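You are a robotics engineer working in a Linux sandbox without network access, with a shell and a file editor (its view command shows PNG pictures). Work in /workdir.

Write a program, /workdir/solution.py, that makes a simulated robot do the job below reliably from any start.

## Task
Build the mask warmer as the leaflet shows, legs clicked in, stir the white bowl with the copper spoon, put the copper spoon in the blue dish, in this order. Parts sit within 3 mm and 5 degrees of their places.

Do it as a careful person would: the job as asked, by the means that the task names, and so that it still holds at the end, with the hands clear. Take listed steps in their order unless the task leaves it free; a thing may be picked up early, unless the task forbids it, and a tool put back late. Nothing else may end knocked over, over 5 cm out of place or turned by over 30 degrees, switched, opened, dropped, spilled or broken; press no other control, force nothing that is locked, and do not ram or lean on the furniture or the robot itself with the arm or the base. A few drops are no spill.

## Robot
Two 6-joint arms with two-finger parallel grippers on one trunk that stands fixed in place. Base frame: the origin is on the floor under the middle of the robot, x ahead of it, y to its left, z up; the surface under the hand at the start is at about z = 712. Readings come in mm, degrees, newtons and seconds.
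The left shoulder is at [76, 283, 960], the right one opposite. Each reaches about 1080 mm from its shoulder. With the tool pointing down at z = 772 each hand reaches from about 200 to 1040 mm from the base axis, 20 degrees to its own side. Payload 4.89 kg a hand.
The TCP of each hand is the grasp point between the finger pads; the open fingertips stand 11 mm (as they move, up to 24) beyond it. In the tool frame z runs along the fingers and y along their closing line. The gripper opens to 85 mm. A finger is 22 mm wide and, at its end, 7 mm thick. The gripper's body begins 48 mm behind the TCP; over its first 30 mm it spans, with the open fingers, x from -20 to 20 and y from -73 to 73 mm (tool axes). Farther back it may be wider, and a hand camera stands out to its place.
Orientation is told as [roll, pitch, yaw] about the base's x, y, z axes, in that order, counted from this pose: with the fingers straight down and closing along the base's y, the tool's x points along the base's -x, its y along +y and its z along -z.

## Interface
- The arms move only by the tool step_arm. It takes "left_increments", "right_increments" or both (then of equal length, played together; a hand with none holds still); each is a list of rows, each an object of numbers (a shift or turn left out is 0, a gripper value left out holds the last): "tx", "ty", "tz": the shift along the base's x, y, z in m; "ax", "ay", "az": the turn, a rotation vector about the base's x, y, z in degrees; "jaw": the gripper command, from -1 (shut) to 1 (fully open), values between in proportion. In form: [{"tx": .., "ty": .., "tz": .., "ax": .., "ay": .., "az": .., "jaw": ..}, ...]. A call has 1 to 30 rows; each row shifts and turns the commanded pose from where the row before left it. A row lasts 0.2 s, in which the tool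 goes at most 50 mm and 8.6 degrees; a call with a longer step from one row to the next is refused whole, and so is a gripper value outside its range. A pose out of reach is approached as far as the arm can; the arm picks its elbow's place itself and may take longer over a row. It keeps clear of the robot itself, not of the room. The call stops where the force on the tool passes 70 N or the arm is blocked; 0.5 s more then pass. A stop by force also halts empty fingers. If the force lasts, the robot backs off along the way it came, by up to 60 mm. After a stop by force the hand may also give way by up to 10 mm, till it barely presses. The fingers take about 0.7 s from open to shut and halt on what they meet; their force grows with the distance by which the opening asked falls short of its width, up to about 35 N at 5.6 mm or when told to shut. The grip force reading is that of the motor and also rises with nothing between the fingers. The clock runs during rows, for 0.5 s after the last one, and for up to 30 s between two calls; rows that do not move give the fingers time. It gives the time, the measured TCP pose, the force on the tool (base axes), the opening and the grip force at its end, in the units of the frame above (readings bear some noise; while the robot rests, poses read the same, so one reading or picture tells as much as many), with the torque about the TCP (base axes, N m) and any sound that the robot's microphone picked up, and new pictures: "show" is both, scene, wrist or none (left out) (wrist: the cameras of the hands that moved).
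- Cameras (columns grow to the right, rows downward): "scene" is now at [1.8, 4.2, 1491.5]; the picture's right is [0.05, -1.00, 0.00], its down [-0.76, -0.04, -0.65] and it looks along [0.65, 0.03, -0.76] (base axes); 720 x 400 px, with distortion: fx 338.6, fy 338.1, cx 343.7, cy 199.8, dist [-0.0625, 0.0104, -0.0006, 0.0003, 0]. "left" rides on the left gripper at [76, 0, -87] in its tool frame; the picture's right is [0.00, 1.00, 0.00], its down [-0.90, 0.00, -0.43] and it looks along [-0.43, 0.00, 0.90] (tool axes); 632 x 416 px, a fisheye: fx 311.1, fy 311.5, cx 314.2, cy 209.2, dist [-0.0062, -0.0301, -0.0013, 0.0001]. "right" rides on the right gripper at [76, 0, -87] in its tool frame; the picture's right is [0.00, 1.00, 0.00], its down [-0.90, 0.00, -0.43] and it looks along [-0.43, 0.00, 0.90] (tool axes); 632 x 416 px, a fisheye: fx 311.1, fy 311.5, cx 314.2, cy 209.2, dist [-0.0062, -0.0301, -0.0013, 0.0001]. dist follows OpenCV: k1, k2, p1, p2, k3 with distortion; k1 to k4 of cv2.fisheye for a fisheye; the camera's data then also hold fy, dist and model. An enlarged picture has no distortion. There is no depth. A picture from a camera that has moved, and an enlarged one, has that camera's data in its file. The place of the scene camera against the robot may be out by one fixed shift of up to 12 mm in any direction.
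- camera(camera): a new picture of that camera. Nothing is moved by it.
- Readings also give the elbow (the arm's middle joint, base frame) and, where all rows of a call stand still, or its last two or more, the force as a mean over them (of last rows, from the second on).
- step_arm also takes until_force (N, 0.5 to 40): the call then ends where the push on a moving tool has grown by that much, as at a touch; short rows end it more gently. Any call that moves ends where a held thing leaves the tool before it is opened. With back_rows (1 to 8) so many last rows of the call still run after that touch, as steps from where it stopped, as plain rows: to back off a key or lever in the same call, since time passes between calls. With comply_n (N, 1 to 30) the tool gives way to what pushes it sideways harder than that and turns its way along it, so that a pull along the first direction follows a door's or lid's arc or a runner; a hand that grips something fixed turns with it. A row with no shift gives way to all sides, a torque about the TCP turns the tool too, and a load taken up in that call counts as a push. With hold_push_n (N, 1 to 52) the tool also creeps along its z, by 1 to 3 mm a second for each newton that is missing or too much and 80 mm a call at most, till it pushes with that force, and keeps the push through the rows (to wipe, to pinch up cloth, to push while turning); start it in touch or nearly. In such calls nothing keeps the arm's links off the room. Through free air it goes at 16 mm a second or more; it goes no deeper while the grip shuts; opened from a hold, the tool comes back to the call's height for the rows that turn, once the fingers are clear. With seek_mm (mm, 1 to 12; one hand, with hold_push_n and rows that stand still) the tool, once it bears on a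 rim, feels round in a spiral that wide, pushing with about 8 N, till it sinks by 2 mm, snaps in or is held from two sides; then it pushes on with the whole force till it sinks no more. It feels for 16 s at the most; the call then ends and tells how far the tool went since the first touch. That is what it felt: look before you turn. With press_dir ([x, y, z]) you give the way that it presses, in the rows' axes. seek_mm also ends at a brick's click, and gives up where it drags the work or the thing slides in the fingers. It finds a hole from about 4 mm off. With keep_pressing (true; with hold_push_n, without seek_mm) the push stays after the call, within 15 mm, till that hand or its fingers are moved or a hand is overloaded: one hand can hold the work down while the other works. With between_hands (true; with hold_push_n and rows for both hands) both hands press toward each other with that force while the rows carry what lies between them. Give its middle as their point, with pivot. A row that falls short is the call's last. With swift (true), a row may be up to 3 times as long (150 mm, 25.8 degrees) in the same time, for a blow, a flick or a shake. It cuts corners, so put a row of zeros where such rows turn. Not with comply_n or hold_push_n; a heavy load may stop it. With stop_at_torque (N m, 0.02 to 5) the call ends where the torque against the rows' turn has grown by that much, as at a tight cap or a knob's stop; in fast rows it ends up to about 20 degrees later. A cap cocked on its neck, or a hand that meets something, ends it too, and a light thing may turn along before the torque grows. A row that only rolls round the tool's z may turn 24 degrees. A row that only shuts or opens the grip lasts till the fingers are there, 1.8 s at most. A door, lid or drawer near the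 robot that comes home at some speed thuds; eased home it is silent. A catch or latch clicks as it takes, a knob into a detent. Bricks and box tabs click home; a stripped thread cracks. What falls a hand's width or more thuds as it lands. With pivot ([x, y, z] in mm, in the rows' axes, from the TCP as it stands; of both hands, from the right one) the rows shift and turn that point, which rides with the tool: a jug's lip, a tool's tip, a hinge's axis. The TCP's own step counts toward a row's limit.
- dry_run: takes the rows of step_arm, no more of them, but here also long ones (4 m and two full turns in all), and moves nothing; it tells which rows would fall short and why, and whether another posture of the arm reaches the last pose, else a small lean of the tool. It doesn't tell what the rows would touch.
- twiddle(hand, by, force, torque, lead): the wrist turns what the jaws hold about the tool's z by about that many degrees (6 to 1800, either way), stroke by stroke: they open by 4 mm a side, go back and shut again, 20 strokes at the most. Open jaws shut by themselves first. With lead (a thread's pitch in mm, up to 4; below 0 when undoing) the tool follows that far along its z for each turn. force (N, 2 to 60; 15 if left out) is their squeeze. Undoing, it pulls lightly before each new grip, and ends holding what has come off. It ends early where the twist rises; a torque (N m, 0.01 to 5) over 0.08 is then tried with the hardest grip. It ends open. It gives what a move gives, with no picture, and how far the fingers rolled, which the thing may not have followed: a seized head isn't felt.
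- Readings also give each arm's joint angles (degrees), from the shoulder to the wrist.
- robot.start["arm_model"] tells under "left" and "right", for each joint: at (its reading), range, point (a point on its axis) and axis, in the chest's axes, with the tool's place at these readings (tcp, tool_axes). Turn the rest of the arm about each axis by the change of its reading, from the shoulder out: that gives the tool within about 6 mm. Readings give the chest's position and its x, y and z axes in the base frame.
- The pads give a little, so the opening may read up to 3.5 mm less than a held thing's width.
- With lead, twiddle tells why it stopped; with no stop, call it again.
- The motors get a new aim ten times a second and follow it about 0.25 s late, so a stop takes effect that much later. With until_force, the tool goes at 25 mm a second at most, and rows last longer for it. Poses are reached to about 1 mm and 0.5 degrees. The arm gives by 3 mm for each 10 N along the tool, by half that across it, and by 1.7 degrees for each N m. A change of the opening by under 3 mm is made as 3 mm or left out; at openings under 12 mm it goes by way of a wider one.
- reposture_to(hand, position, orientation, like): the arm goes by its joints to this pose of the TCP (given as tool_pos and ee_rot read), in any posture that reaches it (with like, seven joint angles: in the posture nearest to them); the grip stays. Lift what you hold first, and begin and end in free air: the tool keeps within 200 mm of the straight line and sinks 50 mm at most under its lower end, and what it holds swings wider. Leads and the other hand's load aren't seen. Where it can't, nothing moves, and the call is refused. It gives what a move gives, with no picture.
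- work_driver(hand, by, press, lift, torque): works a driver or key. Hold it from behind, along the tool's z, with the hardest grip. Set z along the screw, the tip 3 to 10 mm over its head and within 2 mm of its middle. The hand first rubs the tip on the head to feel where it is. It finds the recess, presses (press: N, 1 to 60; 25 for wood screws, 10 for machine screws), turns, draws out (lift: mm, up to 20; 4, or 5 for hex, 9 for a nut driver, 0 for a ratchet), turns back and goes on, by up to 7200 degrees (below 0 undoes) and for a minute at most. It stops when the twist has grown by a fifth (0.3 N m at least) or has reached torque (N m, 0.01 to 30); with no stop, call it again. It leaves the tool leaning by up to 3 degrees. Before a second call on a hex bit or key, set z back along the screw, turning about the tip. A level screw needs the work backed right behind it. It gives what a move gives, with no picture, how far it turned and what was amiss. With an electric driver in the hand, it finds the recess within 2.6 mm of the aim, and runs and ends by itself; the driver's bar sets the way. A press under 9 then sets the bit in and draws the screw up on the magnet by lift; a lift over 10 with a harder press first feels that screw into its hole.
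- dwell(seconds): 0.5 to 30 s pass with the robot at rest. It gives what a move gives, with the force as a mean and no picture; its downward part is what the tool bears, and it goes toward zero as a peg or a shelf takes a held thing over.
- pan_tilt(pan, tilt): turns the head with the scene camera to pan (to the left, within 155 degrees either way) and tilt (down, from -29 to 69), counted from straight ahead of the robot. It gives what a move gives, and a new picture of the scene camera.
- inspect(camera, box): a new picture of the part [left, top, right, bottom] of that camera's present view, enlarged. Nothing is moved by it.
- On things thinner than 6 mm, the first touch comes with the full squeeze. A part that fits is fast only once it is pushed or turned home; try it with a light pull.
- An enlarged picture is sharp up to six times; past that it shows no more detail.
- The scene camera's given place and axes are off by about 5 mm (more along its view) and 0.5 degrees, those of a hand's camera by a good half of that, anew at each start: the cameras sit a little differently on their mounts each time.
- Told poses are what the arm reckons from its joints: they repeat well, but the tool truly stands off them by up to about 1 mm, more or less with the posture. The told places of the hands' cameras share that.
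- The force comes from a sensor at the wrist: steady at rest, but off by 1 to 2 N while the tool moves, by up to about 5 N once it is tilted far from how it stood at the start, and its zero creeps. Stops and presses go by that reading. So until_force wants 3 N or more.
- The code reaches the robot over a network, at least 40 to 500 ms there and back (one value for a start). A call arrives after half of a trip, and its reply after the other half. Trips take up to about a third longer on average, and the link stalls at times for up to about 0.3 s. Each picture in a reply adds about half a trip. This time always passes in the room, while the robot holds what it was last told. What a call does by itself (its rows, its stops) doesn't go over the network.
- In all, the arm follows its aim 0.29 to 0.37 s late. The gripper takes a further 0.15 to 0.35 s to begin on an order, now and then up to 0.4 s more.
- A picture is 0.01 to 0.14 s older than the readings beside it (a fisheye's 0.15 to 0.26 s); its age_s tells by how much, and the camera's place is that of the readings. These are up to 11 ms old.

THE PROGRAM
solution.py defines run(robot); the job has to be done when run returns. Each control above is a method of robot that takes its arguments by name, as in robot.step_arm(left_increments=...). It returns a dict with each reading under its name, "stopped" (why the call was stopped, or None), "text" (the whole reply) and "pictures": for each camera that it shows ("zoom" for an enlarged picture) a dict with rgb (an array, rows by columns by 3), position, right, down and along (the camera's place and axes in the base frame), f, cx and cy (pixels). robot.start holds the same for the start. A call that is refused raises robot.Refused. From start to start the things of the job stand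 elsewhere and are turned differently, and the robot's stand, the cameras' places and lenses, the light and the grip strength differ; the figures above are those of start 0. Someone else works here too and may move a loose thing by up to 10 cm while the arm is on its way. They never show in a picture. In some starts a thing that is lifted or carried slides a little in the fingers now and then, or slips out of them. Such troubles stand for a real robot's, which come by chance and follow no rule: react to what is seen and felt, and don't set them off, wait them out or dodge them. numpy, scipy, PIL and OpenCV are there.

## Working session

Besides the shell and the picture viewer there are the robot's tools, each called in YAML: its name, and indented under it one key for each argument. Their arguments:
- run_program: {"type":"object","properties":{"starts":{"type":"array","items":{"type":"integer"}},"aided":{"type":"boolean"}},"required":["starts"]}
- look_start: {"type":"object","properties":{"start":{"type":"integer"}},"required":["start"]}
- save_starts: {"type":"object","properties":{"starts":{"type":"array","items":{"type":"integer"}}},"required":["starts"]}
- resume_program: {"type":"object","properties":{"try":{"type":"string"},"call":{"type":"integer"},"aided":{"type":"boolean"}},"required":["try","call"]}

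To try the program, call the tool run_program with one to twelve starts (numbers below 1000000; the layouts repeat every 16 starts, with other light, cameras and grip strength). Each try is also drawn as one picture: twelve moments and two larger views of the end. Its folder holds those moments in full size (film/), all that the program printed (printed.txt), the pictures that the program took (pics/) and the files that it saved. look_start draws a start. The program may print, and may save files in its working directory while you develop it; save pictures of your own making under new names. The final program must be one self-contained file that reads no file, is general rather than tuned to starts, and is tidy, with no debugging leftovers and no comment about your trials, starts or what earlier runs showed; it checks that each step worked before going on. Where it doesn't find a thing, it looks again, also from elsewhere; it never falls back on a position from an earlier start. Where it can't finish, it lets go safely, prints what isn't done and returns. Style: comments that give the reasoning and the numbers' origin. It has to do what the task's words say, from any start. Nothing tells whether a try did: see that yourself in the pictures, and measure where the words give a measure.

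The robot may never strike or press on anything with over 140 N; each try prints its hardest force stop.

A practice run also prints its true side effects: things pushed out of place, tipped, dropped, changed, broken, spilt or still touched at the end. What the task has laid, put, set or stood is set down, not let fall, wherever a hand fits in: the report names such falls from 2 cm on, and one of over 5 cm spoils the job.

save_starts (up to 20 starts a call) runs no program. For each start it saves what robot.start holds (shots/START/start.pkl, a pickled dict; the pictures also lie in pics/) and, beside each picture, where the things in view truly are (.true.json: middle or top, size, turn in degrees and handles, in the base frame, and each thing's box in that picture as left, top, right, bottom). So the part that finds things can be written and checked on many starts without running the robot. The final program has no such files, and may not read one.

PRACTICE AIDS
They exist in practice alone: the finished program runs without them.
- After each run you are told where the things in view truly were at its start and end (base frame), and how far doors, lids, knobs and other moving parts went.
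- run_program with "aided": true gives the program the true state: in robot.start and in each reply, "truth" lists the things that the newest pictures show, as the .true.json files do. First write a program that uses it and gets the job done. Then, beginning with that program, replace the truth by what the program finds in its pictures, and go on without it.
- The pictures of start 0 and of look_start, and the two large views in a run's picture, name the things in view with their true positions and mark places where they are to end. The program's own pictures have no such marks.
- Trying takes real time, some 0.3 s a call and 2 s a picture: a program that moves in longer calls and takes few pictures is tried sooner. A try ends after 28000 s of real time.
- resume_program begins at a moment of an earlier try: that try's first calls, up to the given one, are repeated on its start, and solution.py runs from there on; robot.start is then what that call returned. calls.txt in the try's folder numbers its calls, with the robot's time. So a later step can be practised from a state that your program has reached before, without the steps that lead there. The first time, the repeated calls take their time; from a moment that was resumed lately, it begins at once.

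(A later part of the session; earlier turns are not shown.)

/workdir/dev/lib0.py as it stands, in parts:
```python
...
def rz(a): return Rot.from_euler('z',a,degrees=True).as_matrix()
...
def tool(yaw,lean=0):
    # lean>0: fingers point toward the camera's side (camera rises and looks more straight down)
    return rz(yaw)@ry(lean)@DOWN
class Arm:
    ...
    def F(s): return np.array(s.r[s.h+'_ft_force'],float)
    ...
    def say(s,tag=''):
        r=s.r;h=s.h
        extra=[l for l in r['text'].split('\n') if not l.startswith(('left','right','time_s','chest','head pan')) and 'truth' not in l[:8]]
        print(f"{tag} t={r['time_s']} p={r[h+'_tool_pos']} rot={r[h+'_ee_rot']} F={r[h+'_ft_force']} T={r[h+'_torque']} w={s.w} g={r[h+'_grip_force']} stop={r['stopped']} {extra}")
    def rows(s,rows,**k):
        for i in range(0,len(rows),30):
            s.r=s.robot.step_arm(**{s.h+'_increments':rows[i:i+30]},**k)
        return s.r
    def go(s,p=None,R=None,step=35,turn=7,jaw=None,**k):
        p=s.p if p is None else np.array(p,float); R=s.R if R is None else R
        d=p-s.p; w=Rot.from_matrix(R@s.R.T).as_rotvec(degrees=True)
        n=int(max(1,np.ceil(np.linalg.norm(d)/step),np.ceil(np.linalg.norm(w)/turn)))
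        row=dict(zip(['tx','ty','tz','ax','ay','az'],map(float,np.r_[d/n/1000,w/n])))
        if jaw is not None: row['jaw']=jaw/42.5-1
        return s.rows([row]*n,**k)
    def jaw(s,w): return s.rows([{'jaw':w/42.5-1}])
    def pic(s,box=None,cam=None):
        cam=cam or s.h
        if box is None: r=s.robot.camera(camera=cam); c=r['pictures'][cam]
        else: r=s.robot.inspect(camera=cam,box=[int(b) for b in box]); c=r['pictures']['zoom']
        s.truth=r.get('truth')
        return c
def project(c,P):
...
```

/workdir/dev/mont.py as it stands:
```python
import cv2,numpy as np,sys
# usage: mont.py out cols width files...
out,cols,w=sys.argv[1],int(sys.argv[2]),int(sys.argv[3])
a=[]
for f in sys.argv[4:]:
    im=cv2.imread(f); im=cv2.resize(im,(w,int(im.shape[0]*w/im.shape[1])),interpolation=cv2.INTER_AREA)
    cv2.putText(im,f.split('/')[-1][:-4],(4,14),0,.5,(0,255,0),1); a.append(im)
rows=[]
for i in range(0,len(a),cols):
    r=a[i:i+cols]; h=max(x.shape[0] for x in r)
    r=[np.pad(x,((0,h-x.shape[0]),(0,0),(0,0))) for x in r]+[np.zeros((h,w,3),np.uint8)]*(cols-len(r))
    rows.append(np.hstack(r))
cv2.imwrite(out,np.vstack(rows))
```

View /tmp/a.png

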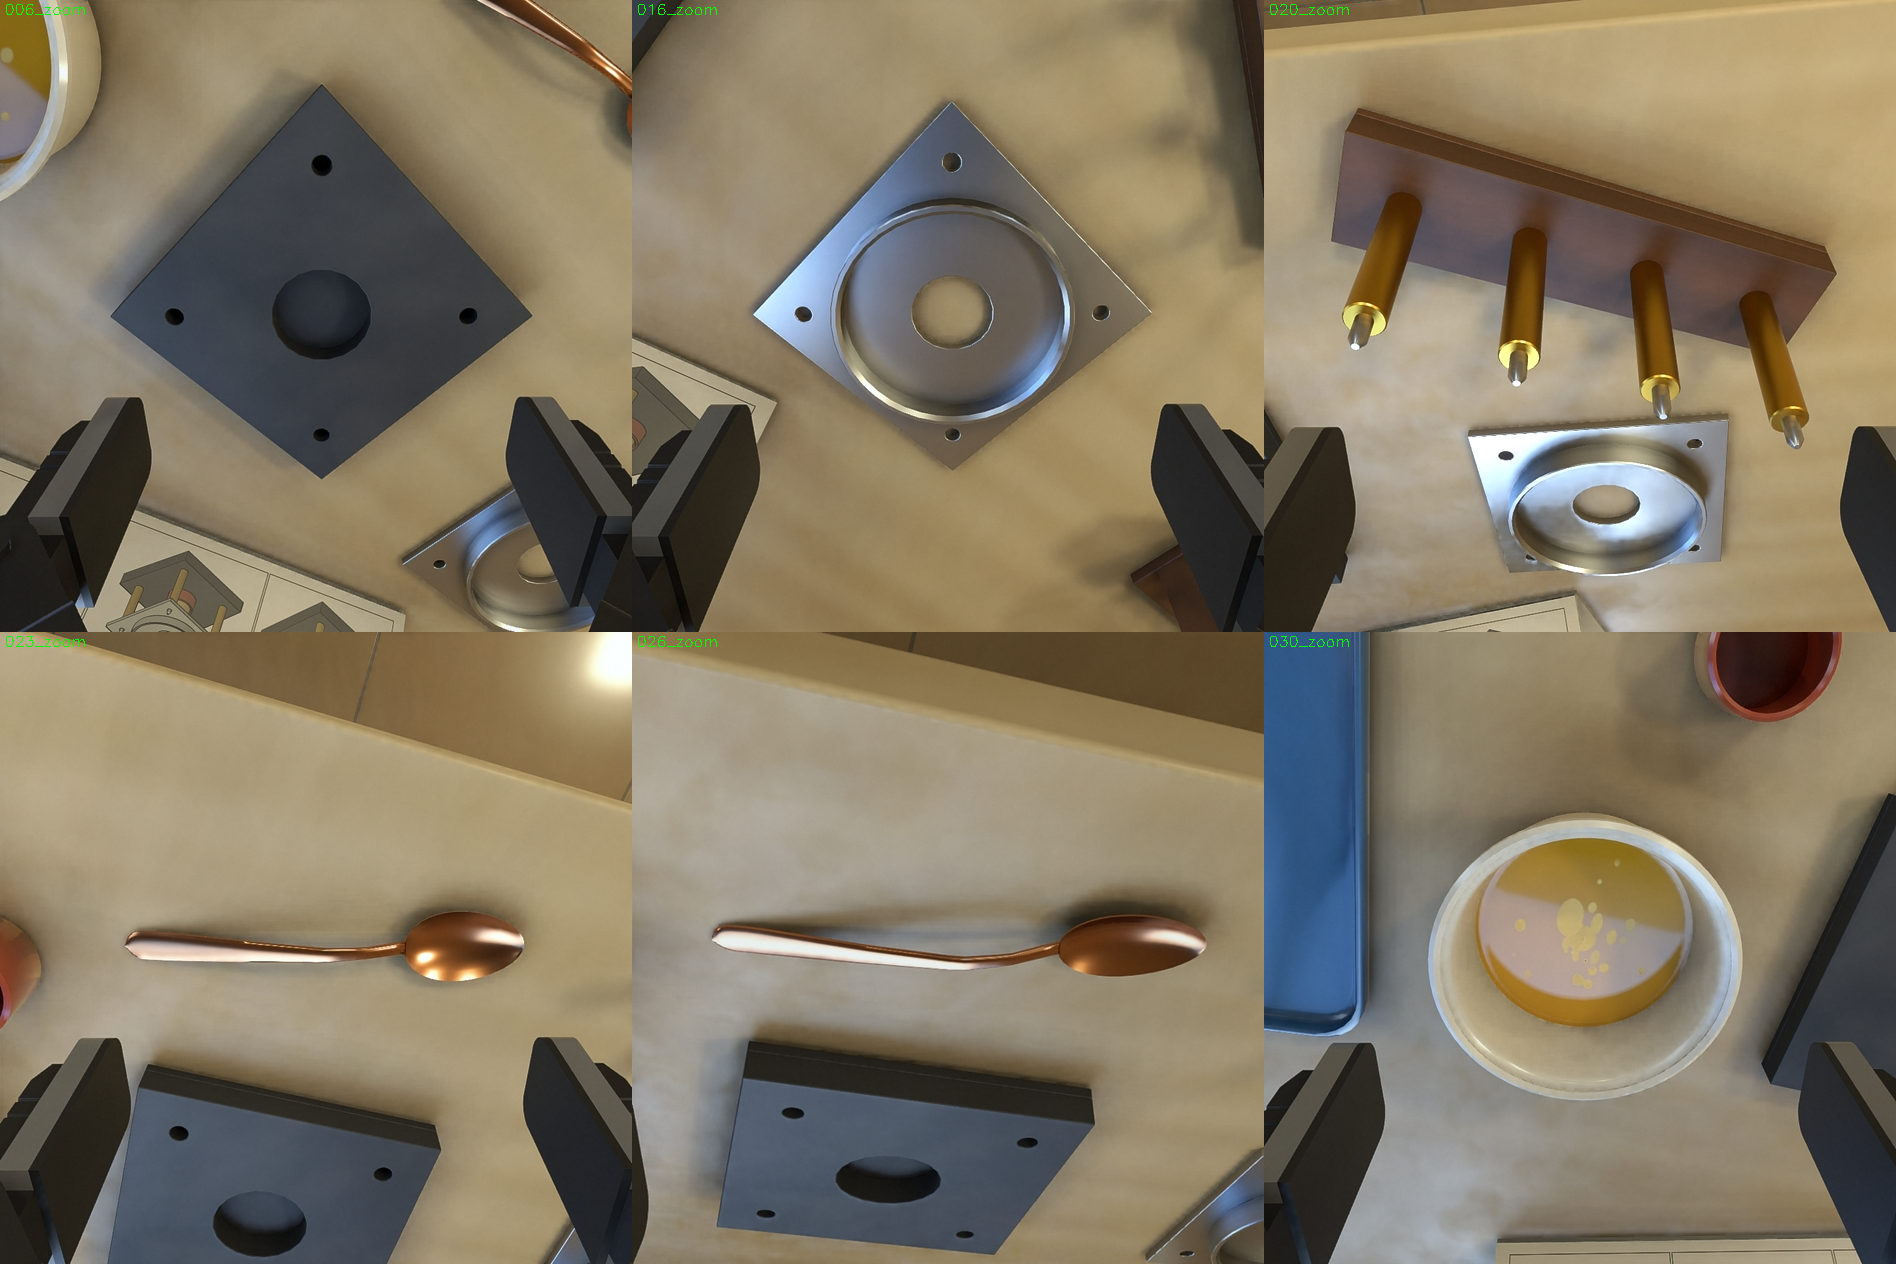

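View /tmp/b.png

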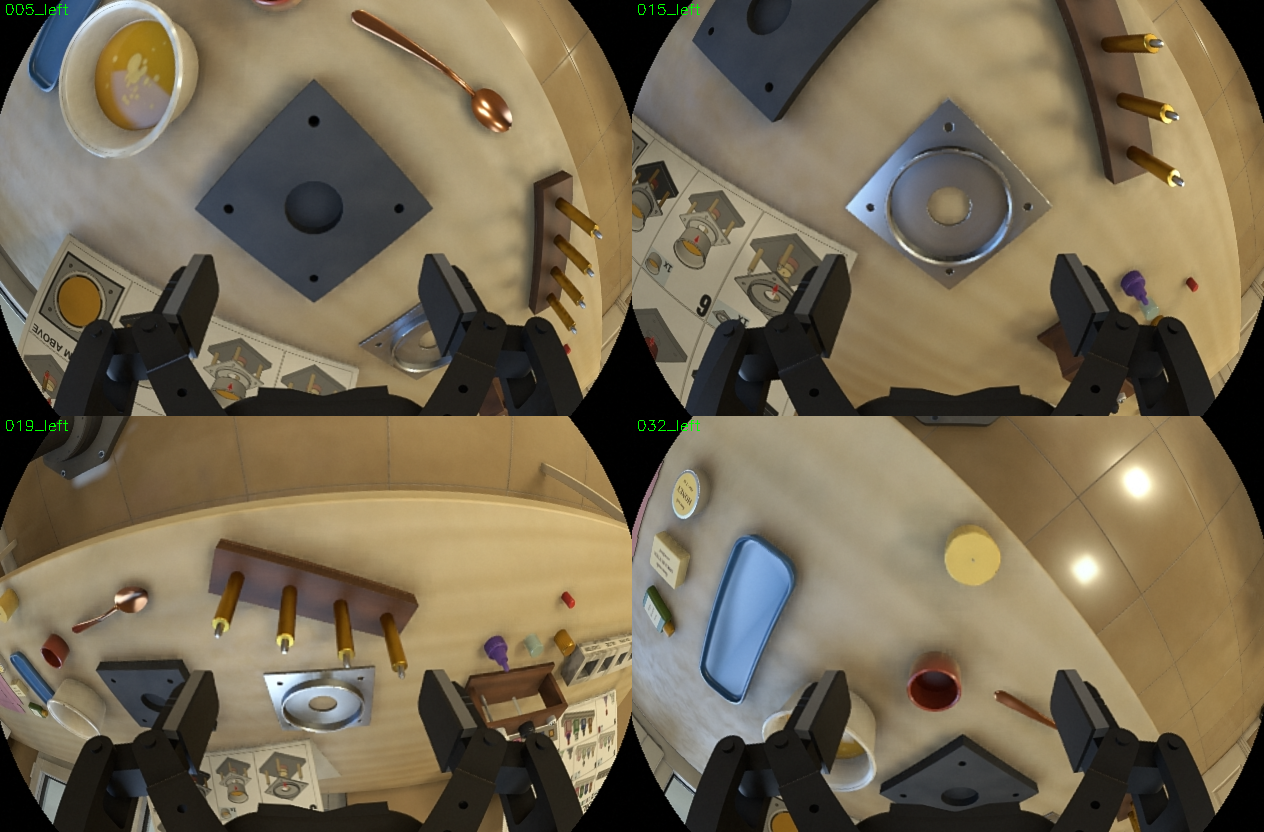

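```bash
cd /workdir/dev; cat > util.py <<'E'
import json,cv2,numpy as np
from lib0 import *
def load(f):
    f=f[:-4] if f.endswith('.png') else f
    c=json.load(open(f+'.json'))
    for k in ('position','right','down','along'): c[k]=np.array(c[k],float)
    c['rgb']=cv2.imread(f+'.png')[...,::-1].copy(); return c
def ray(c,u):
    a=(u[0]-c['cx'])/c['f'];b=(u[1]-c['cy'])/c.get('fy',c['f'])
    return c['along']+a*c['right']+b*c['down']
def hit(c,u,z):
    d=ray(c,u); return c['position']+d*(z-c['position'][2])/d[2]
def ortho(c,P,half,res=0.25,ex=(0,-1,0),ey=(-1,0,0),grid=10):
    g=np.arange(-half,half,res); U,V=np.meshgrid(g,g)
    Q=np.array(P,float)+U[...,None]*np.array(ex)+V[...,None]*np.array(ey)
    m=project(c,Q).astype(np.float32)
    im=cv2.remap(c['rgb'],m[...,0],m[...,1],cv2.INTER_CUBIC)[...,::-1].copy()
    if grid:
        for t in np.arange(-(half//grid)*grid,half,grid):
            k=int(round((t+half)/res))
            for t2 in np.arange(-(half//grid)*grid,half,grid):
                k2=int(round((t2+half)/res)); cv2.circle(im,(k,k2),1,(0,255,0) if t or t2 else (0,0,255),-1)
    return im
E
cat > /tmp/m.py <<'E'
import sys; sys.path.insert(0,'/workdir/dev')
from util import *
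from scipy.optimize import least_squares
P='/workdir/runs/003_start0/pics/'
cs=[load(P+n) for n in ('006_zoom','009_zoom','013_zoom')]
B=np.array([768,-4,732.])
obs=[]
for c in cs:
    g=cv2.cvtColor(c['rgb'],cv2.COLOR_RGB2GRAY).astype(float); o=[]
    for k in range(4):
        H=B+rz(90*k)@[73.5,0,0]; u=project(c,H).round().astype(int)
        w=g[u[1]-22:u[1]+23,u[0]-22:u[0]+23]; m=w<(np.median(w)+w.min())/2+3
        n,l,st,ce=cv2.connectedComponentsWithStats(m.astype(np.uint8)); i=1+st[1:,4].argmax()
        q=ce[i]+u-22; o.append(q); print(hit(c,q,732).round(2),st[i,2:4],np.linalg.norm(H-c['position'])/c['f'])
    obs.append(o)
c=cs[0]
for u in [(321,85),(110.5,315.5),(532,315),(322,478)]: print(hit(c,u,732).round(1))
for u in [(272,314),(371,314),(322,269.5),(322,359)]: print('rec',hit(c,u,732).round(1))
c=load(P+'016_zoom')
for u in [(319,102),(121,315),(520,313),(320,470),(319,161),(171,314),(469,313),(320,435),(280,313),(361,313)]: print('plate',hit(c,u,716).round(1))
for u in [(199,318),(204,318),(438,318),(442,318)]: print('ring',hit(c,u,730).round(1))
c=load(P+'030_zoom')
for u in [(165,326),(173,326),(470,326),(478,326)]: print('bowl',hit(c,u,776).round(1))
for z in (735,740,745,750): print([hit(c,u,z).round(1) for u in [(213,296),(429,296),(320,393)]])
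E
python3 /tmp/m.py
```

```text
[840.71  -2.62 732.  ] [15 13] 0.5727860417824197
[767.3   70.31 732.  ] [18 16] 0.5172417089307707
[694.47  -2.64 732.  ] [20 21] 0.45591223920315294
[767.77 -75.75 732.  ] [18 17] 0.5180741588405859
[842.64  -2.67 732.  ] [17 15] 0.5473424181501731
[769.3  70.4 732. ] [21 20] 0.46586886573586944
[696.26  -2.96 732.  ] [19 18] 0.4898768531060744
[769.78 -76.13 732.  ] [16 13] 0.5679165905778452
[839.61  -3.43 732.  ] [16 14] 0.5469519220717616
[766.25  69.73 732.  ] [16 13] 0.5669516867706182
[693.14  -3.68 732.  ] [19 19] 0.4898992234957531
[766.37 -76.81 732.  ] [20 21] 0.46660844303086396
[662.5  -2.9 732. ]
[ 767.4 -107.5  732. ]
[767.  102.2 732. ]
[872.2  -2.  732. ]
rec [766.5 -27.1 732. ]
rec [766.5  22.1 732. ]
rec [743.   -2.3 732. ]
rec [792.2  -2.2 732. ]
plate [864.7 152.  716. ]
plate [964.   54.4 716. ]
plate [962.5 251.4 716. ]
plate [1061.1  153.4  716. ]
plate [889.  152.1 716. ]
plate [963.4  79.2 716. ]
plate [962.5 226.3 716. ]
plate [1036.7  153.2  716. ]
plate [962.7 133.1 716. ]
plate [962.6 173.1 716. ]
ring [958.8  96.  730. ]
ring [958.8  98.4 730. ]
ring [958.6 208.1 730. ]
ring [958.5 209.9 730. ]
bowl [ 608.5 -195.6  776. ]
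bowl [ 610. -193.  776.]
bowl [667.3 -95.  776. ]
bowl [668.9 -92.4 776. ]
[array([ 619. , -188.1,  735. ]), array([ 667.6, -104.8,  735. ]), array([ 687.1, -172.4,  735. ])]
[array([ 617.6, -186.2,  740. ]), array([ 665.3, -104.6,  740. ]), array([ 684.4, -170.8,  740. ])]
[array([ 616.2, -184.3,  745. ]), array([ 662.9, -104.4,  745. ]), array([ 681.6, -169.3,  745. ])]
[array([ 614.7, -182.5,  750. ]), array([ 660.5, -104.2,  750. ]), array([ 678.8, -167.7,  750. ])]
```

```bash
cd /workdir/dev; cat >> lib0.py <<'E'
def settle(a,p,R,n=3,**k):
    a.go(p,R,**k)
    for i in range(n):
        e=np.linalg.norm(a.p-p); w=Rot.from_matrix(R@a.R.T).magnitude()*57.3
        if e<0.3 and w<0.2: break
        a.go(p,R)
def zoom(a,P,half,cam=None):
    cam=cam or a.h
    if cam=='scene': c=a.scene
    else:
        c=dict(a.robot.start['pictures'][cam]); R=a.R
        c['position']=a.p+R@[76.4,0,-87.4]; c['right']=R@[0,1,0]; c['down']=R@[-.9028,0,-.43]; c['along']=R@[-.43,0,.9028]
    u=project(c,P); h=half*c['f']/np.linalg.norm(np.array(P)-c['position'])
    return a.pic([u[0]-h,u[1]-h,u[0]+h,u[1]+h],cam)
E
cat > e2.py <<'E'
def run(robot):
    a=Arm(robot); a.scene=robot.start['pictures']['scene']
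    b=Arm(robot,'right'); b.go([450,-520,1100]); a.r=b.r
    R=tool(0)
    a.go([560,80,800],R); a.say('arrive')
    for i in range(3): a.rows([{}]); a.say('noop')
    for i in range(3): a.rows([{'tx':0.0003}]); a.say('+.3x')
    for i in range(3): a.go([560,80,800],R); a.say('goto')
    for w in (85,60,48,37,25,14,3,0):
        a.go([560,80,745],R,jaw=w); a.jaw(w); a.say(f'jaw {w}')
        a.go([560,80,715],R,step=2,until_force=4); a.say('touch')
        a.rows([{},{}]); a.say('still')
    a.go([560,80,800],R,jaw=85)
    # cup
    C=np.array([580,-33,0.]); B=np.array([768,-4,0.]); Z=np.array([0,0,1.])
    R=tool(-45)
    a.go(C+800*Z,R,jaw=70); settle(a,C+748*Z,R); a.jaw(0); a.say('cup held')
    a.go(C+800*Z,R); a.rows([{},{},{}]); a.say('lifted'); a.pic(); zoom(a,a.p,50)
    settle(a,B+780*Z,R); a.say('over'); zoom(a,a.p-20*Z,60)
    a.go(B+745*Z,R,step=3,until_force=4); a.say('down');a.rows([{},{}]); a.say('still')
    a.jaw(62); a.go(B+820*Z,R); zoom(a,B+740*Z,60)
    C=np.array([462,-5,0.])
    a.go(C+820*Z,R,jaw=60); settle(a,C+760*Z,R); a.jaw(0); a.say('candle held')
    a.go(C+820*Z,R); a.rows([{},{},{}]); a.say('lifted'); zoom(a,a.p-20*Z,50)
    a.go(B+820*Z,R);settle(a,B+805*Z,R); a.say('over'); zoom(a,a.p-30*Z,60)
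    a.go(B+755*Z,R,step=3,until_force=4); a.say('down');a.rows([{},{}]); a.say('still')
    zoom(a,B+750*Z,60,'scene')
    a.jaw(55); a.go(B+860*Z,R); zoom(a,B+750*Z,60)
    C=np.array([761,264,0.]); R=tool(21)
    a.go(C+860*Z,R,jaw=40); settle(a,C+788*Z,R); zoom(a,a.p,50); a.jaw(0); a.say('leg held')
    a.go(C+810*Z,R,step=4); a.say('pulled')
    a.go(C+900*Z,R); a.rows([{},{},{}]); a.say('lifted'); a.pic(); zoom(a,a.p-30*Z,50); zoom(a,a.p-40*Z,40,'scene')
    H=B+[0,73.5,0]
    a.go(H+900*Z,R);settle(a,H+805*Z,R); a.say('over'); zoom(a,H+735*Z,25)
    for i in range(12):
        a.rows([{'tz':-0.002},{},{}]); a.say('push')
        if a.F[2]>38: break
    zoom(a,H+735*Z,25)
    a.rows([{'tz':0.002},{},{}]); a.say('back')
    a.jaw(30); a.go(H+900*Z,R); zoom(a,B+750*Z,80,'scene')
E
cat lib0.py e2.py > ../solution.py
```

```text
(no output)
```

run_program:
  starts: [0]

```text
start 0: the program crashed; ended at 70 s after 54 calls; force stops 0; side effects: warm cup is still touched; picture: runs/004_start0/film.png
truly, at the start (base frame, mm): red candle cup middle [580.0, -33.0, 727.0], turned 127.0 degrees; beeswax candle middle [462.0, -5.0, 732.0], turned 83.0 degrees; warming plate middle [963.0, 151.0, 721.0], turned 45.0 degrees; white bowl middle [645.0, -150.0, 744.0], turned -42.0 degrees; brass leg middle [901.0, 318.0, 765.0], turned -69.0 degrees; brass leg middle [854.0, 300.0, 765.0], turned -69.0 degrees; brass leg middle [808.0, 282.0, 765.0], turned -69.0 degrees; brass leg middle [761.0, 264.0, 765.0], turned -69.0 degrees; copper spoon middle [648.0, 102.0, 720.0], turned 61.0 degrees; blue dish top [537.0, -240.0, 715.0], turned -39.0 degrees; blue dish middle [537.0, -240.0, 719.0], turned -39.0 degrees; flat oil bottle middle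 [512.0, -389.0, 721.0], turned -55.0 degrees; leaflet middle [995.0, -173.0, 845.0], turned -120.0 degrees; warmer base middle [768.0, -4.0, 722.0], turned -135.0 degrees; wrapped shea bar middle [446.0, -333.0, 722.0], turned -127.0 degrees; second window handle middle [803.0, -652.0, 1077.0], turned to 0.0 degrees (shut 0.0, open 90.0)
truly, at the end (base frame, mm): red candle cup middle [580.0, -32.0, 777.0], turned 127.0 degrees; beeswax candle middle [462.0, -5.0, 732.0], turned 83.0 degrees; warming plate middle [963.0, 151.0, 721.0], turned 45.0 degrees; white bowl middle [645.0, -150.0, 744.0], turned -42.0 degrees; brass leg middle [901.0, 318.0, 765.0], turned -69.0 degrees; brass leg middle [854.0, 300.0, 765.0], turned -69.0 degrees; brass leg middle [808.0, 282.0, 765.0], turned -69.0 degrees; copper spoon middle [648.0, 102.0, 720.0], turned 61.0 degrees; blue dish top [537.0, -240.0, 715.0], turned -39.0 degrees; warmer base middle [768.0, -4.0, 722.0], turned -135.0 degrees; blue dish middle [537.0, -240.0, 719.0], turned -39.0 degrees; honey tin middle [383.0, -276.0, 722.0], turned -135.0 degrees; wrapped shea bar middle [446.0, -333.0, 722.0], turned -127.0 degrees; flat oil bottle middle [512.0, -389.0, 721.0], turned -55.0 degrees; second window handle middle [803.0, -652.0, 1077.0], turned to 0.0 degrees (shut 0.0, open 90.0); pink gift box left front ear middle [407.0, -535.0, 713.0], turned to -0.0 degrees (shut 90.0, open 0.0)
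truly, parts that move: second window handle turns from 0 (shut) to 90 (open) degrees: 0 at the start, 0 to 0 on the way, 0 at the end; pink gift box left front ear turns from 90 (shut) to 0 (open) degrees: -0 at the start, -0 to -0 on the way, -0 at the end; pink gift box inner wall turns from 90 (shut) to 0 (open) degrees: 0 at the start, 0 to 0 on the way, 0 at the end; pink gift box wall top turns from 90 (shut) to 0 (open) degrees: -0 at the start, -0 to -0 on the way, -0 at the end; pink gift box front wall turns from 90 (shut) to 0 (open) degrees: -0 at the start, -0 to -0 on the way, -0 at the end
0.3, 0.0, 0.0] F=[0.0, -0.1, 0.6] T=[0.0, -0.01, 0.01] w=2.8 g=0.0 stop=stopped in row 7 (left hand): the force on the tool changed by as much as was asked; the commanded pose now lies on the row's line, as far along as the tool got ["stopped in row 7 (left hand): the force on the tool changed by as much as was asked; the commanded pose now lies on the row's line, as far along as the tool got"]
still t=52.7 p=[560.7, 79.8, 736.1] rot=[0.3, -0.1, 0.0] F=[-0.5, 0.1, 0.3] T=[-0.01, -0.06, 0.01] w=2.8 g=0.1 stop=None []
jaw 0 t=55.0 p=[559.8, 79.8, 744.7] rot=[-0.2, 0.1, 0.0] F=[0.3, -0.2, -0.8] T=[0.03, 0.05, 0.0] w=0.0 g=27.7 stop=None []
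touch t=56.9 p=[559.4, 79.9, 735.8] rot=[-0.2, 0.1, 0.0] F=[0.0, -0.2, 0.3] T=[0.03, -0.01, 0.01] w=0.0 g=28.5 stop=stopped in row 7 (left hand): the force on the tool changed by as much as was asked; the commanded pose now lies on the row's line, as far along as the tool got ["stopped in row 7 (left hand): the force on the tool changed by as much as was asked; the commanded pose now lies on the row's line, as far along as the tool got"]
still t=58.0 p=[559.4, 79.9, 735.8] rot=[-0.2, 0.1, 0.0] F=[0.2, 0.4, -0.2] T=[-0.05, 0.04, 0.01] w=0.0 g=28.5 stop=None []
cup held t=67.6 p=[580.0, -33.6, 748.8] rot=[0.3, -0.1, -45.4] F=[-0.3, -0.7, 2.2] T=[0.14, 0.01, 0.01] w=47.6 g=35.1 stop=None []
lifted t=70.0 p=[579.5, -32.8, 799.2] rot=[-0.1, 0.2, -44.9] F=[0.1, -0.1, -1.3] T=[0.02, 0.01, -0.01] w=47.6 g=34.9 stop=None []
Traceback (most recent call last):
  File "solution.py", line 87, in run
    a.go(C+800*Z,R); a.rows([{},{},{}]); a.say('lifted'); a.pic(); zoom(a,a.p,50)
                                                                   ~~~~^^^^^^^^^^
  File "solution.py", line 69, in zoom
    return a.pic([u[0]-h,u[1]-h,u[0]+h,u[1]+h],cam)
           ~~~~~^^^^^^^^^^^^^^^^^^^^^^^^^^^^^^^^^^^
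  File "solution.py", line 40, in pic
    else: r=s.robot.inspect(camera=cam,box=[int(b) for b in box]); c=r['pictures']['zoom']
            ~~~~~~~~~~~~~~~^^^^^^^^^^^^^^^^^^^^^^^^^^^^^^^^^^^^^^
Refused: 428 is not a number from 0 to 416
```

```bash
cd /workdir/dev; cut -c1-130 ../runs/004_start0/printed.txt | head -36
python3 - <<'E'
s=open('lib0.py').read()
s=s.replace("    return a.pic([u[0]-h,u[1]-h,u[0]+h,u[1]+h],cam)","    H,W=c['rgb'].shape[:2]; h=min(h,H/2-1); u=np.clip(u,[h,h],[W-h,H-h])\n    return a.pic([u[0]-h,u[1]-h,u[0]+h,u[1]+h],cam)")
s=s.replace("stop={r['stopped']} {extra}","{[e[:60]+'..'+e[-70:] if len(e)>135 and e.startswith('stopped in') else e for e in extra]}")
open('lib0.py','w').write(s)
s=open('e2.py').read()
i=s.index("    R=tool(0)");j=s.index("    # cup")
open('e2.py','w').write(s[:i]+s[j:])
E
cat lib0.py e2.py > ../solution.py
```

```text
arrive t=6.0 p=[560.2, 79.0, 800.3] rot=[0.1, 0.0, 0.0] F=[-0.3, -0.4, -0.1] T=[0.05, -0.04, 0.01] w=85.2 g=0.0 stop=None []
noop t=6.8 p=[560.3, 79.5, 800.4] rot=[-0.1, 0.0, 0.0] F=[-0.4, -0.1, -0.1] T=[0.01, -0.06, 0.01] w=85.2 g=0.1 stop=None []
noop t=7.7 p=[560.3, 79.5, 800.5] rot=[-0.1, 0.0, 0.0] F=[-0.5, -0.2, -0.2] T=[0.03, -0.08, 0.02] w=85.2 g=0.2 stop=None []
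noop t=8.6 p=[560.3, 79.5, 800.4] rot=[-0.1, 0.0, 0.0] F=[-0.8, -0.1, -0.2] T=[0.02, -0.1, 0.01] w=85.2 g=0.0 stop=None []
+.3x t=9.4 p=[560.3, 79.5, 800.4] rot=[-0.1, 0.0, 0.0] F=[-0.5, -0.5, -0.1] T=[0.07, -0.08, 0.01] w=85.2 g=0.0 stop=None []
+.3x t=10.3 p=[560.3, 79.5, 800.4] rot=[-0.1, 0.0, 0.0] F=[-0.6, 0.0, -0.1] T=[0.0, -0.08, 0.01] w=85.2 g=0.0 stop=None []
+.3x t=11.2 p=[561.3, 79.4, 800.6] rot=[-0.1, 0.0, 0.0] F=[-0.4, -0.6, -0.5] T=[0.08, -0.04, 0.0] w=85.2 g=0.1 stop=None []
goto t=12.0 p=[560.3, 79.5, 799.2] rot=[-0.1, 0.0, 0.0] F=[0.0, -0.4, -0.3] T=[0.07, 0.01, 0.0] w=85.2 g=0.1 stop=None []
goto t=12.9 p=[559.1, 80.3, 800.5] rot=[0.3, 0.0, 0.0] F=[0.2, -0.8, -0.7] T=[0.12, 0.05, 0.0] w=85.2 g=0.1 stop=None []
goto t=13.8 p=[560.1, 80.4, 800.2] rot=[-0.1, 0.0, 0.0] F=[0.0, 0.1, -0.7] T=[-0.01, 0.0, 0.0] w=85.2 g=0.0 stop=None []
jaw 85 t=15.7 p=[559.9, 79.5, 744.8] rot=[-0.1, 0.0, 0.0] F=[-0.2, -0.3, 0.2] T=[0.05, -0.01, 0.02] w=85.2 g=0.1 stop=None []
touch t=18.9 p=[560.1, 80.0, 723.1] rot=[-0.1, 0.0, 0.0] F=[-0.4, -0.7, 0.7] T=[0.09, -0.04, 0.01] w=85.2 g=0.5 stop=stopped in ro
still t=20.0 p=[560.1, 79.9, 723.1] rot=[-0.1, 0.0, 0.0] F=[-0.3, -0.3, 0.5] T=[0.05, -0.04, 0.01] w=85.2 g=0.2 stop=None []
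jaw 60 t=22.3 p=[559.9, 79.9, 744.6] rot=[0.4, 0.0, 0.0] F=[0.3, 0.4, -0.5] T=[-0.05, 0.04, 0.0] w=60.4 g=0.1 stop=None []
touch t=24.7 p=[560.1, 79.8, 730.8] rot=[-0.1, 0.0, 0.0] F=[0.0, -0.2, 0.4] T=[0.02, 0.01, 0.01] w=60.4 g=0.3 stop=stopped in row 
still t=25.8 p=[560.0, 79.8, 730.8] rot=[-0.1, 0.0, 0.0] F=[0.1, -0.4, -0.1] T=[0.05, 0.02, 0.01] w=60.4 g=0.0 stop=None []
jaw 48 t=28.1 p=[560.1, 79.9, 744.8] rot=[-0.1, 0.0, 0.0] F=[0.2, -0.1, -1.0] T=[0.02, 0.03, 0.0] w=48.4 g=0.0 stop=None []
touch t=30.3 p=[559.9, 80.2, 733.2] rot=[-0.1, 0.0, 0.0] F=[0.0, -0.3, 1.0] T=[0.05, 0.02, 0.01] w=48.4 g=0.1 stop=stopped in row 
still t=31.4 p=[559.9, 80.1, 733.2] rot=[-0.1, 0.0, 0.0] F=[0.1, -0.4, 0.5] T=[0.06, 0.02, 0.01] w=48.4 g=0.0 stop=None []
jaw 37 t=33.7 p=[559.7, 80.0, 745.0] rot=[0.4, 0.1, 0.0] F=[-0.4, -0.1, -1.1] T=[0.02, -0.06, 0.0] w=37.2 g=0.1 stop=None []
touch t=35.7 p=[559.6, 80.0, 734.8] rot=[0.3, 0.1, 0.0] F=[0.3, -0.5, 0.6] T=[0.1, 0.08, 0.0] w=37.2 g=0.1 stop=stopped in row 7 (
still t=36.8 p=[559.6, 79.9, 734.8] rot=[0.4, 0.1, 0.0] F=[0.5, -0.5, -0.5] T=[0.08, 0.08, 0.02] w=37.2 g=0.0 stop=None []
jaw 25 t=39.1 p=[560.9, 80.1, 744.5] rot=[-0.2, -0.1, 0.0] F=[-0.1, 0.0, -0.6] T=[0.0, -0.01, 0.0] w=25.2 g=0.1 stop=None []
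touch t=41.0 p=[559.9, 80.0, 736.0] rot=[-0.2, -0.1, 0.0] F=[-0.2, -0.2, 1.1] T=[0.03, -0.02, 0.0] w=25.2 g=0.0 stop=stopped in ro
still t=42.1 p=[559.9, 80.0, 736.0] rot=[-0.2, -0.1, 0.0] F=[0.1, -0.2, 0.3] T=[0.04, 0.03, 0.01] w=25.2 g=0.0 stop=None []
jaw 14 t=44.5 p=[559.9, 80.2, 744.6] rot=[-0.2, -0.1, 0.0] F=[0.0, -0.6, -0.8] T=[0.09, 0.01, 0.0] w=14.4 g=0.0 stop=None []
touch t=46.3 p=[559.6, 80.0, 736.4] rot=[-0.2, -0.1, 0.0] F=[0.4, -0.4, 0.5] T=[0.06, 0.05, 0.01] w=14.4 g=0.1 stop=stopped in row
still t=47.4 p=[559.6, 80.0, 736.4] rot=[-0.2, -0.1, 0.0] F=[0.5, -0.2, 0.3] T=[0.05, 0.09, 0.01] w=14.4 g=0.2 stop=None []
jaw 3 t=49.7 p=[560.7, 79.9, 744.8] rot=[0.3, -0.1, 0.0] F=[-0.3, -0.3, -1.0] T=[0.05, -0.05, 0.0] w=2.8 g=0.1 stop=None []
touch t=51.6 p=[560.6, 79.8, 736.1] rot=[0.3, 0.0, 0.0] F=[0.0, -0.1, 0.6] T=[0.0, -0.01, 0.01] w=2.8 g=0.0 stop=stopped in row 7 
still t=52.7 p=[560.7, 79.8, 736.1] rot=[0.3, -0.1, 0.0] F=[-0.5, 0.1, 0.3] T=[-0.01, -0.06, 0.01] w=2.8 g=0.1 stop=None []
jaw 0 t=55.0 p=[559.8, 79.8, 744.7] rot=[-0.2, 0.1, 0.0] F=[0.3, -0.2, -0.8] T=[0.03, 0.05, 0.0] w=0.0 g=27.7 stop=None []
touch t=56.9 p=[559.4, 79.9, 735.8] rot=[-0.2, 0.1, 0.0] F=[0.0, -0.2, 0.3] T=[0.03, -0.01, 0.01] w=0.0 g=28.5 stop=stopped in row
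still t=58.0 p=[559.4, 79.9, 735.8] rot=[-0.2, 0.1, 0.0] F=[0.2, 0.4, -0.2] T=[-0.05, 0.04, 0.01] w=0.0 g=28.5 stop=None []
cup held t=67.6 p=[580.0, -33.6, 748.8] rot=[0.3, -0.1, -45.4] F=[-0.3, -0.7, 2.2] T=[0.14, 0.01, 0.01] w=47.6 g=35.1 stop=None []
lifted t=70.0 p=[579.5, -32.8, 799.2] rot=[-0.1, 0.2, -44.9] F=[0.1, -0.1, -1.3] T=[0.02, 0.01, -0.01] w=47.6 g=34.9 stop=None []
```

run_program:
  starts: [0]

```text
start 0: the program ran to its end; ended at 89 s after 78 calls; force stops 0; side effects: none; picture: runs/005_start0/film.png
truly, at the start (base frame, mm): red candle cup middle [580.0, -33.0, 727.0], turned 127.0 degrees; beeswax candle middle [462.0, -5.0, 732.0], turned 83.0 degrees; warming plate middle [963.0, 151.0, 721.0], turned 45.0 degrees; white bowl middle [645.0, -150.0, 744.0], turned -42.0 degrees; brass leg middle [901.0, 318.0, 765.0], turned -69.0 degrees; brass leg middle [854.0, 300.0, 765.0], turned -69.0 degrees; brass leg middle [808.0, 282.0, 765.0], turned -69.0 degrees; brass leg middle [761.0, 264.0, 765.0], turned -69.0 degrees; copper spoon middle [648.0, 102.0, 720.0], turned 61.0 degrees; blue dish top [537.0, -240.0, 715.0], turned -39.0 degrees; blue dish middle [537.0, -240.0, 719.0], turned -39.0 degrees; flat oil bottle middle [512.0, -389.0, 721.0], turned -55.0 degrees; leaflet middle [995.0, -173.0, 845.0], turned -120.0 degrees; warmer base middle [768.0, -4.0, 722.0], turned -135.0 degrees; wrapped shea bar middle [446.0, -333.0, 722.0], turned -127.0 degrees; second window handle middle [803.0, -652.0, 1077.0], turned to 0.0 degrees (shut 0.0, open 90.0)
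truly, at the end (base frame, mm): red candle cup middle [768.0, -5.0, 734.0], turned 128.0 degrees; beeswax candle middle [768.0, -3.0, 743.0], turned 83.0 degrees; warming plate middle [963.0, 151.0, 721.0], turned 45.0 degrees; white bowl middle [645.0, -150.0, 744.0], turned -42.0 degrees; brass leg middle [901.0, 318.0, 765.0], turned -69.0 degrees; brass leg middle [854.0, 300.0, 765.0], turned -69.0 degrees; brass leg middle [808.0, 282.0, 765.0], turned -69.0 degrees; brass leg middle [768.0, 70.0, 767.0], turned -69.0 degrees; copper spoon middle [648.0, 102.0, 720.0], turned 61.0 degrees; blue dish top [537.0, -240.0, 715.0], turned -39.0 degrees; warmer base middle [768.0, -4.0, 722.0], turned -135.0 degrees; leg block middle [831.0, 291.0, 722.0], turned -159.0 degrees; leaflet middle [995.0, -173.0, 845.0], turned -120.0 degrees; second window handle middle [803.0, -652.0, 1077.0], turned to 0.0 degrees (shut 0.0, open 90.0); pink gift box left front ear middle [407.0, -535.0, 713.0], turned to -0.0 degrees (shut 90.0, open 0.0); flat oil bottle middle [512.0, -389.0, 721.0], turned -55.0 degrees
truly, parts that move: second window handle turns from 0 (shut) to 90 (open) degrees: 0 at the start, 0 to 0 on the way, 0 at the end; pink gift box left front ear turns from 90 (shut) to 0 (open) degrees: -0 at the start, -0 to -0 on the way, -0 at the end; pink gift box inner wall turns from 90 (shut) to 0 (open) degrees: 0 at the start, 0 to 0 on the way, 0 at the end; pink gift box wall top turns from 90 (shut) to 0 (open) degrees: -0 at the start, -0 to -0 on the way, -0 at the end; pink gift box front wall turns from 90 (shut) to 0 (open) degrees: -0 at the start, -0 to -0 on the way, -0 at the end
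=[-0.4, -0.3, -1.0] T=[0.05, -0.06, 0.0] w=37.2 g=34.9 []
over t=42.0 p=[768.0, -3.9, 805.3] rot=[0.2, 0.2, -44.7] F=[0.4, -0.1, -0.7] T=[0.02, 0.05, 0.0] w=37.2 g=34.8 []
down t=45.3 p=[768.0, -3.8, 772.2] rot=[-0.2, -0.2, -44.7] F=[-0.2, -0.6, 0.0] T=[0.09, -0.02, 0.01] w=37.2 g=34.7 ["stopped in row 13 (left hand): the force on the tool changed..ommanded pose now lies on the row's line, as far along as the tool got"]
still t=46.4 p=[768.0, -3.8, 772.2] rot=[-0.2, -0.2, -44.7] F=[0.1, -0.8, -0.1] T=[0.11, -0.02, 0.02] w=37.2 g=34.9 []
leg held t=57.5 p=[761.9, 263.0, 788.0] rot=[0.1, 0.0, 21.3] F=[0.1, 0.1, 0.2] T=[0.06, 0.04, 0.0] w=14.0 g=35.0 []
pulled t=59.4 p=[761.3, 265.2, 810.1] rot=[0.0, 0.1, 20.8] F=[0.0, -0.9, -1.6] T=[0.13, 0.0, -0.01] w=14.0 g=34.9 []
lifted t=62.1 p=[760.4, 263.1, 900.3] rot=[0.0, 0.0, 20.8] F=[0.3, -0.5, -1.3] T=[0.08, 0.05, 0.0] w=14.0 g=35.2 []
over t=68.1 p=[768.3, 69.7, 805.5] rot=[0.3, 0.2, 20.8] F=[-0.2, 0.1, -1.8] T=[-0.02, -0.03, 0.0] w=14.0 g=35.1 []
push t=69.5 p=[768.0, 69.6, 802.8] rot=[0.3, 0.2, 20.8] F=[0.2, 0.3, -1.6] T=[-0.04, 0.03, 0.01] w=14.0 g=35.1 []
push t=70.8 p=[768.2, 69.7, 801.5] rot=[0.3, 0.2, 20.8] F=[-0.3, -0.3, -1.5] T=[0.05, -0.05, 0.01] w=14.0 g=34.5 []
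push t=72.1 p=[768.3, 69.6, 799.5] rot=[0.3, 0.2, 20.8] F=[-0.9, 0.2, -1.5] T=[-0.02, -0.12, 0.0] w=14.0 g=34.8 []
push t=73.3 p=[768.3, 69.4, 797.1] rot=[0.2, 0.2, 20.8] F=[0.5, -0.8, -1.2] T=[0.04, -0.01, 0.01] w=14.0 g=34.7 []
push t=74.6 p=[768.5, 69.4, 795.4] rot=[0.3, 0.2, 20.8] F=[0.1, -0.5, -1.1] T=[0.04, -0.01, 0.01] w=14.0 g=34.4 []
push t=75.9 p=[768.4, 69.4, 793.3] rot=[0.3, 0.2, 20.8] F=[0.1, -0.3, -0.8] T=[0.04, 0.02, 0.01] w=14.0 g=35.0 []
push t=77.3 p=[768.0, 69.3, 791.0] rot=[0.2, 0.0, 20.8] F=[2.7, -0.8, -1.1] T=[0.08, -0.07, 0.02] w=14.0 g=34.3 []
push t=78.6 p=[768.1, 69.4, 789.5] rot=[0.2, 0.1, 20.8] F=[0.3, -1.1, -1.2] T=[0.02, -0.14, 0.02] w=14.0 g=34.5 []
push t=79.8 p=[768.3, 69.3, 789.2] rot=[0.3, 0.2, 20.8] F=[-0.6, -0.6, 2.9] T=[0.09, -0.01, 0.02] w=14.0 g=34.9 []
push t=81.1 p=[768.0, 69.3, 789.1] rot=[0.2, 0.0, 20.8] F=[0.3, -0.1, 6.9] T=[0.08, -0.03, 0.02] w=14.0 g=34.9 []
push t=82.6 p=[768.3, 69.2, 789.1] rot=[0.2, 0.0, 20.8] F=[0.0, -1.1, 11.2] T=[-0.01, -0.03, 0.01] w=14.0 g=34.7 []
push t=83.8 p=[768.3, 69.1, 789.0] rot=[0.2, 0.0, 20.8] F=[-0.2, 0.4, 13.1] T=[0.07, 0.04, 0.02] w=14.0 g=34.7 []
back t=85.2 p=[768.3, 69.4, 789.1] rot=[0.0, 0.0, 20.8] F=[0.0, -1.2, 10.9] T=[0.02, -0.03, 0.03] w=14.0 g=34.6 []
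```

```bash
cd /workdir; P=runs/005_start0; head -9 $P/printed.txt | cut -c1-130; python3 dev/mont.py /tmp/a.png 4 470 $(ls $P/pics/*.png | tail -n +4)
```

```text
cup held t=12.1 p=[580.3, -32.5, 748.0] rot=[0.2, -0.2, -45.2] F=[0.2, -0.1, -0.2] T=[0.02, 0.04, 0.0] w=47.6 g=35.2 []
lifted t=14.4 p=[580.1, -33.2, 799.6] rot=[-0.2, 0.2, -44.7] F=[0.0, -0.7, -1.0] T=[0.1, 0.01, 0.0] w=47.6 g=34.7 []
over t=19.1 p=[767.5, -4.6, 779.4] rot=[0.0, 0.2, -45.2] F=[-0.3, -0.5, -0.7] T=[0.08, -0.04, 0.01] w=47.6 g=34.8 []
down t=21.9 p=[767.6, -4.7, 754.9] rot=[0.1, 0.0, -45.2] F=[-0.4, -0.3, 0.8] T=[0.04, -0.07, 0.01] w=47.6 g=35.0 ["stopped in row 
still t=23.0 p=[767.6, -4.7, 754.9] rot=[0.1, 0.0, -45.2] F=[-0.1, -0.3, 0.2] T=[0.04, -0.04, 0.01] w=47.6 g=34.7 []
candle held t=33.6 p=[462.0, -4.8, 760.3] rot=[-0.1, -0.1, -44.7] F=[0.2, 0.0, -0.3] T=[-0.01, 0.01, 0.01] w=37.2 g=34.6 []
lifted t=35.9 p=[462.0, -5.0, 819.6] rot=[-0.1, 0.0, -45.1] F=[-0.4, -0.3, -1.0] T=[0.05, -0.06, 0.0] w=37.2 g=34.9 []
over t=42.0 p=[768.0, -3.9, 805.3] rot=[0.2, 0.2, -44.7] F=[0.4, -0.1, -0.7] T=[0.02, 0.05, 0.0] w=37.2 g=34.8 []
down t=45.3 p=[768.0, -3.8, 772.2] rot=[-0.2, -0.2, -44.7] F=[-0.2, -0.6, 0.0] T=[0.09, -0.02, 0.01] w=37.2 g=34.7 ["stopped in ro
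```

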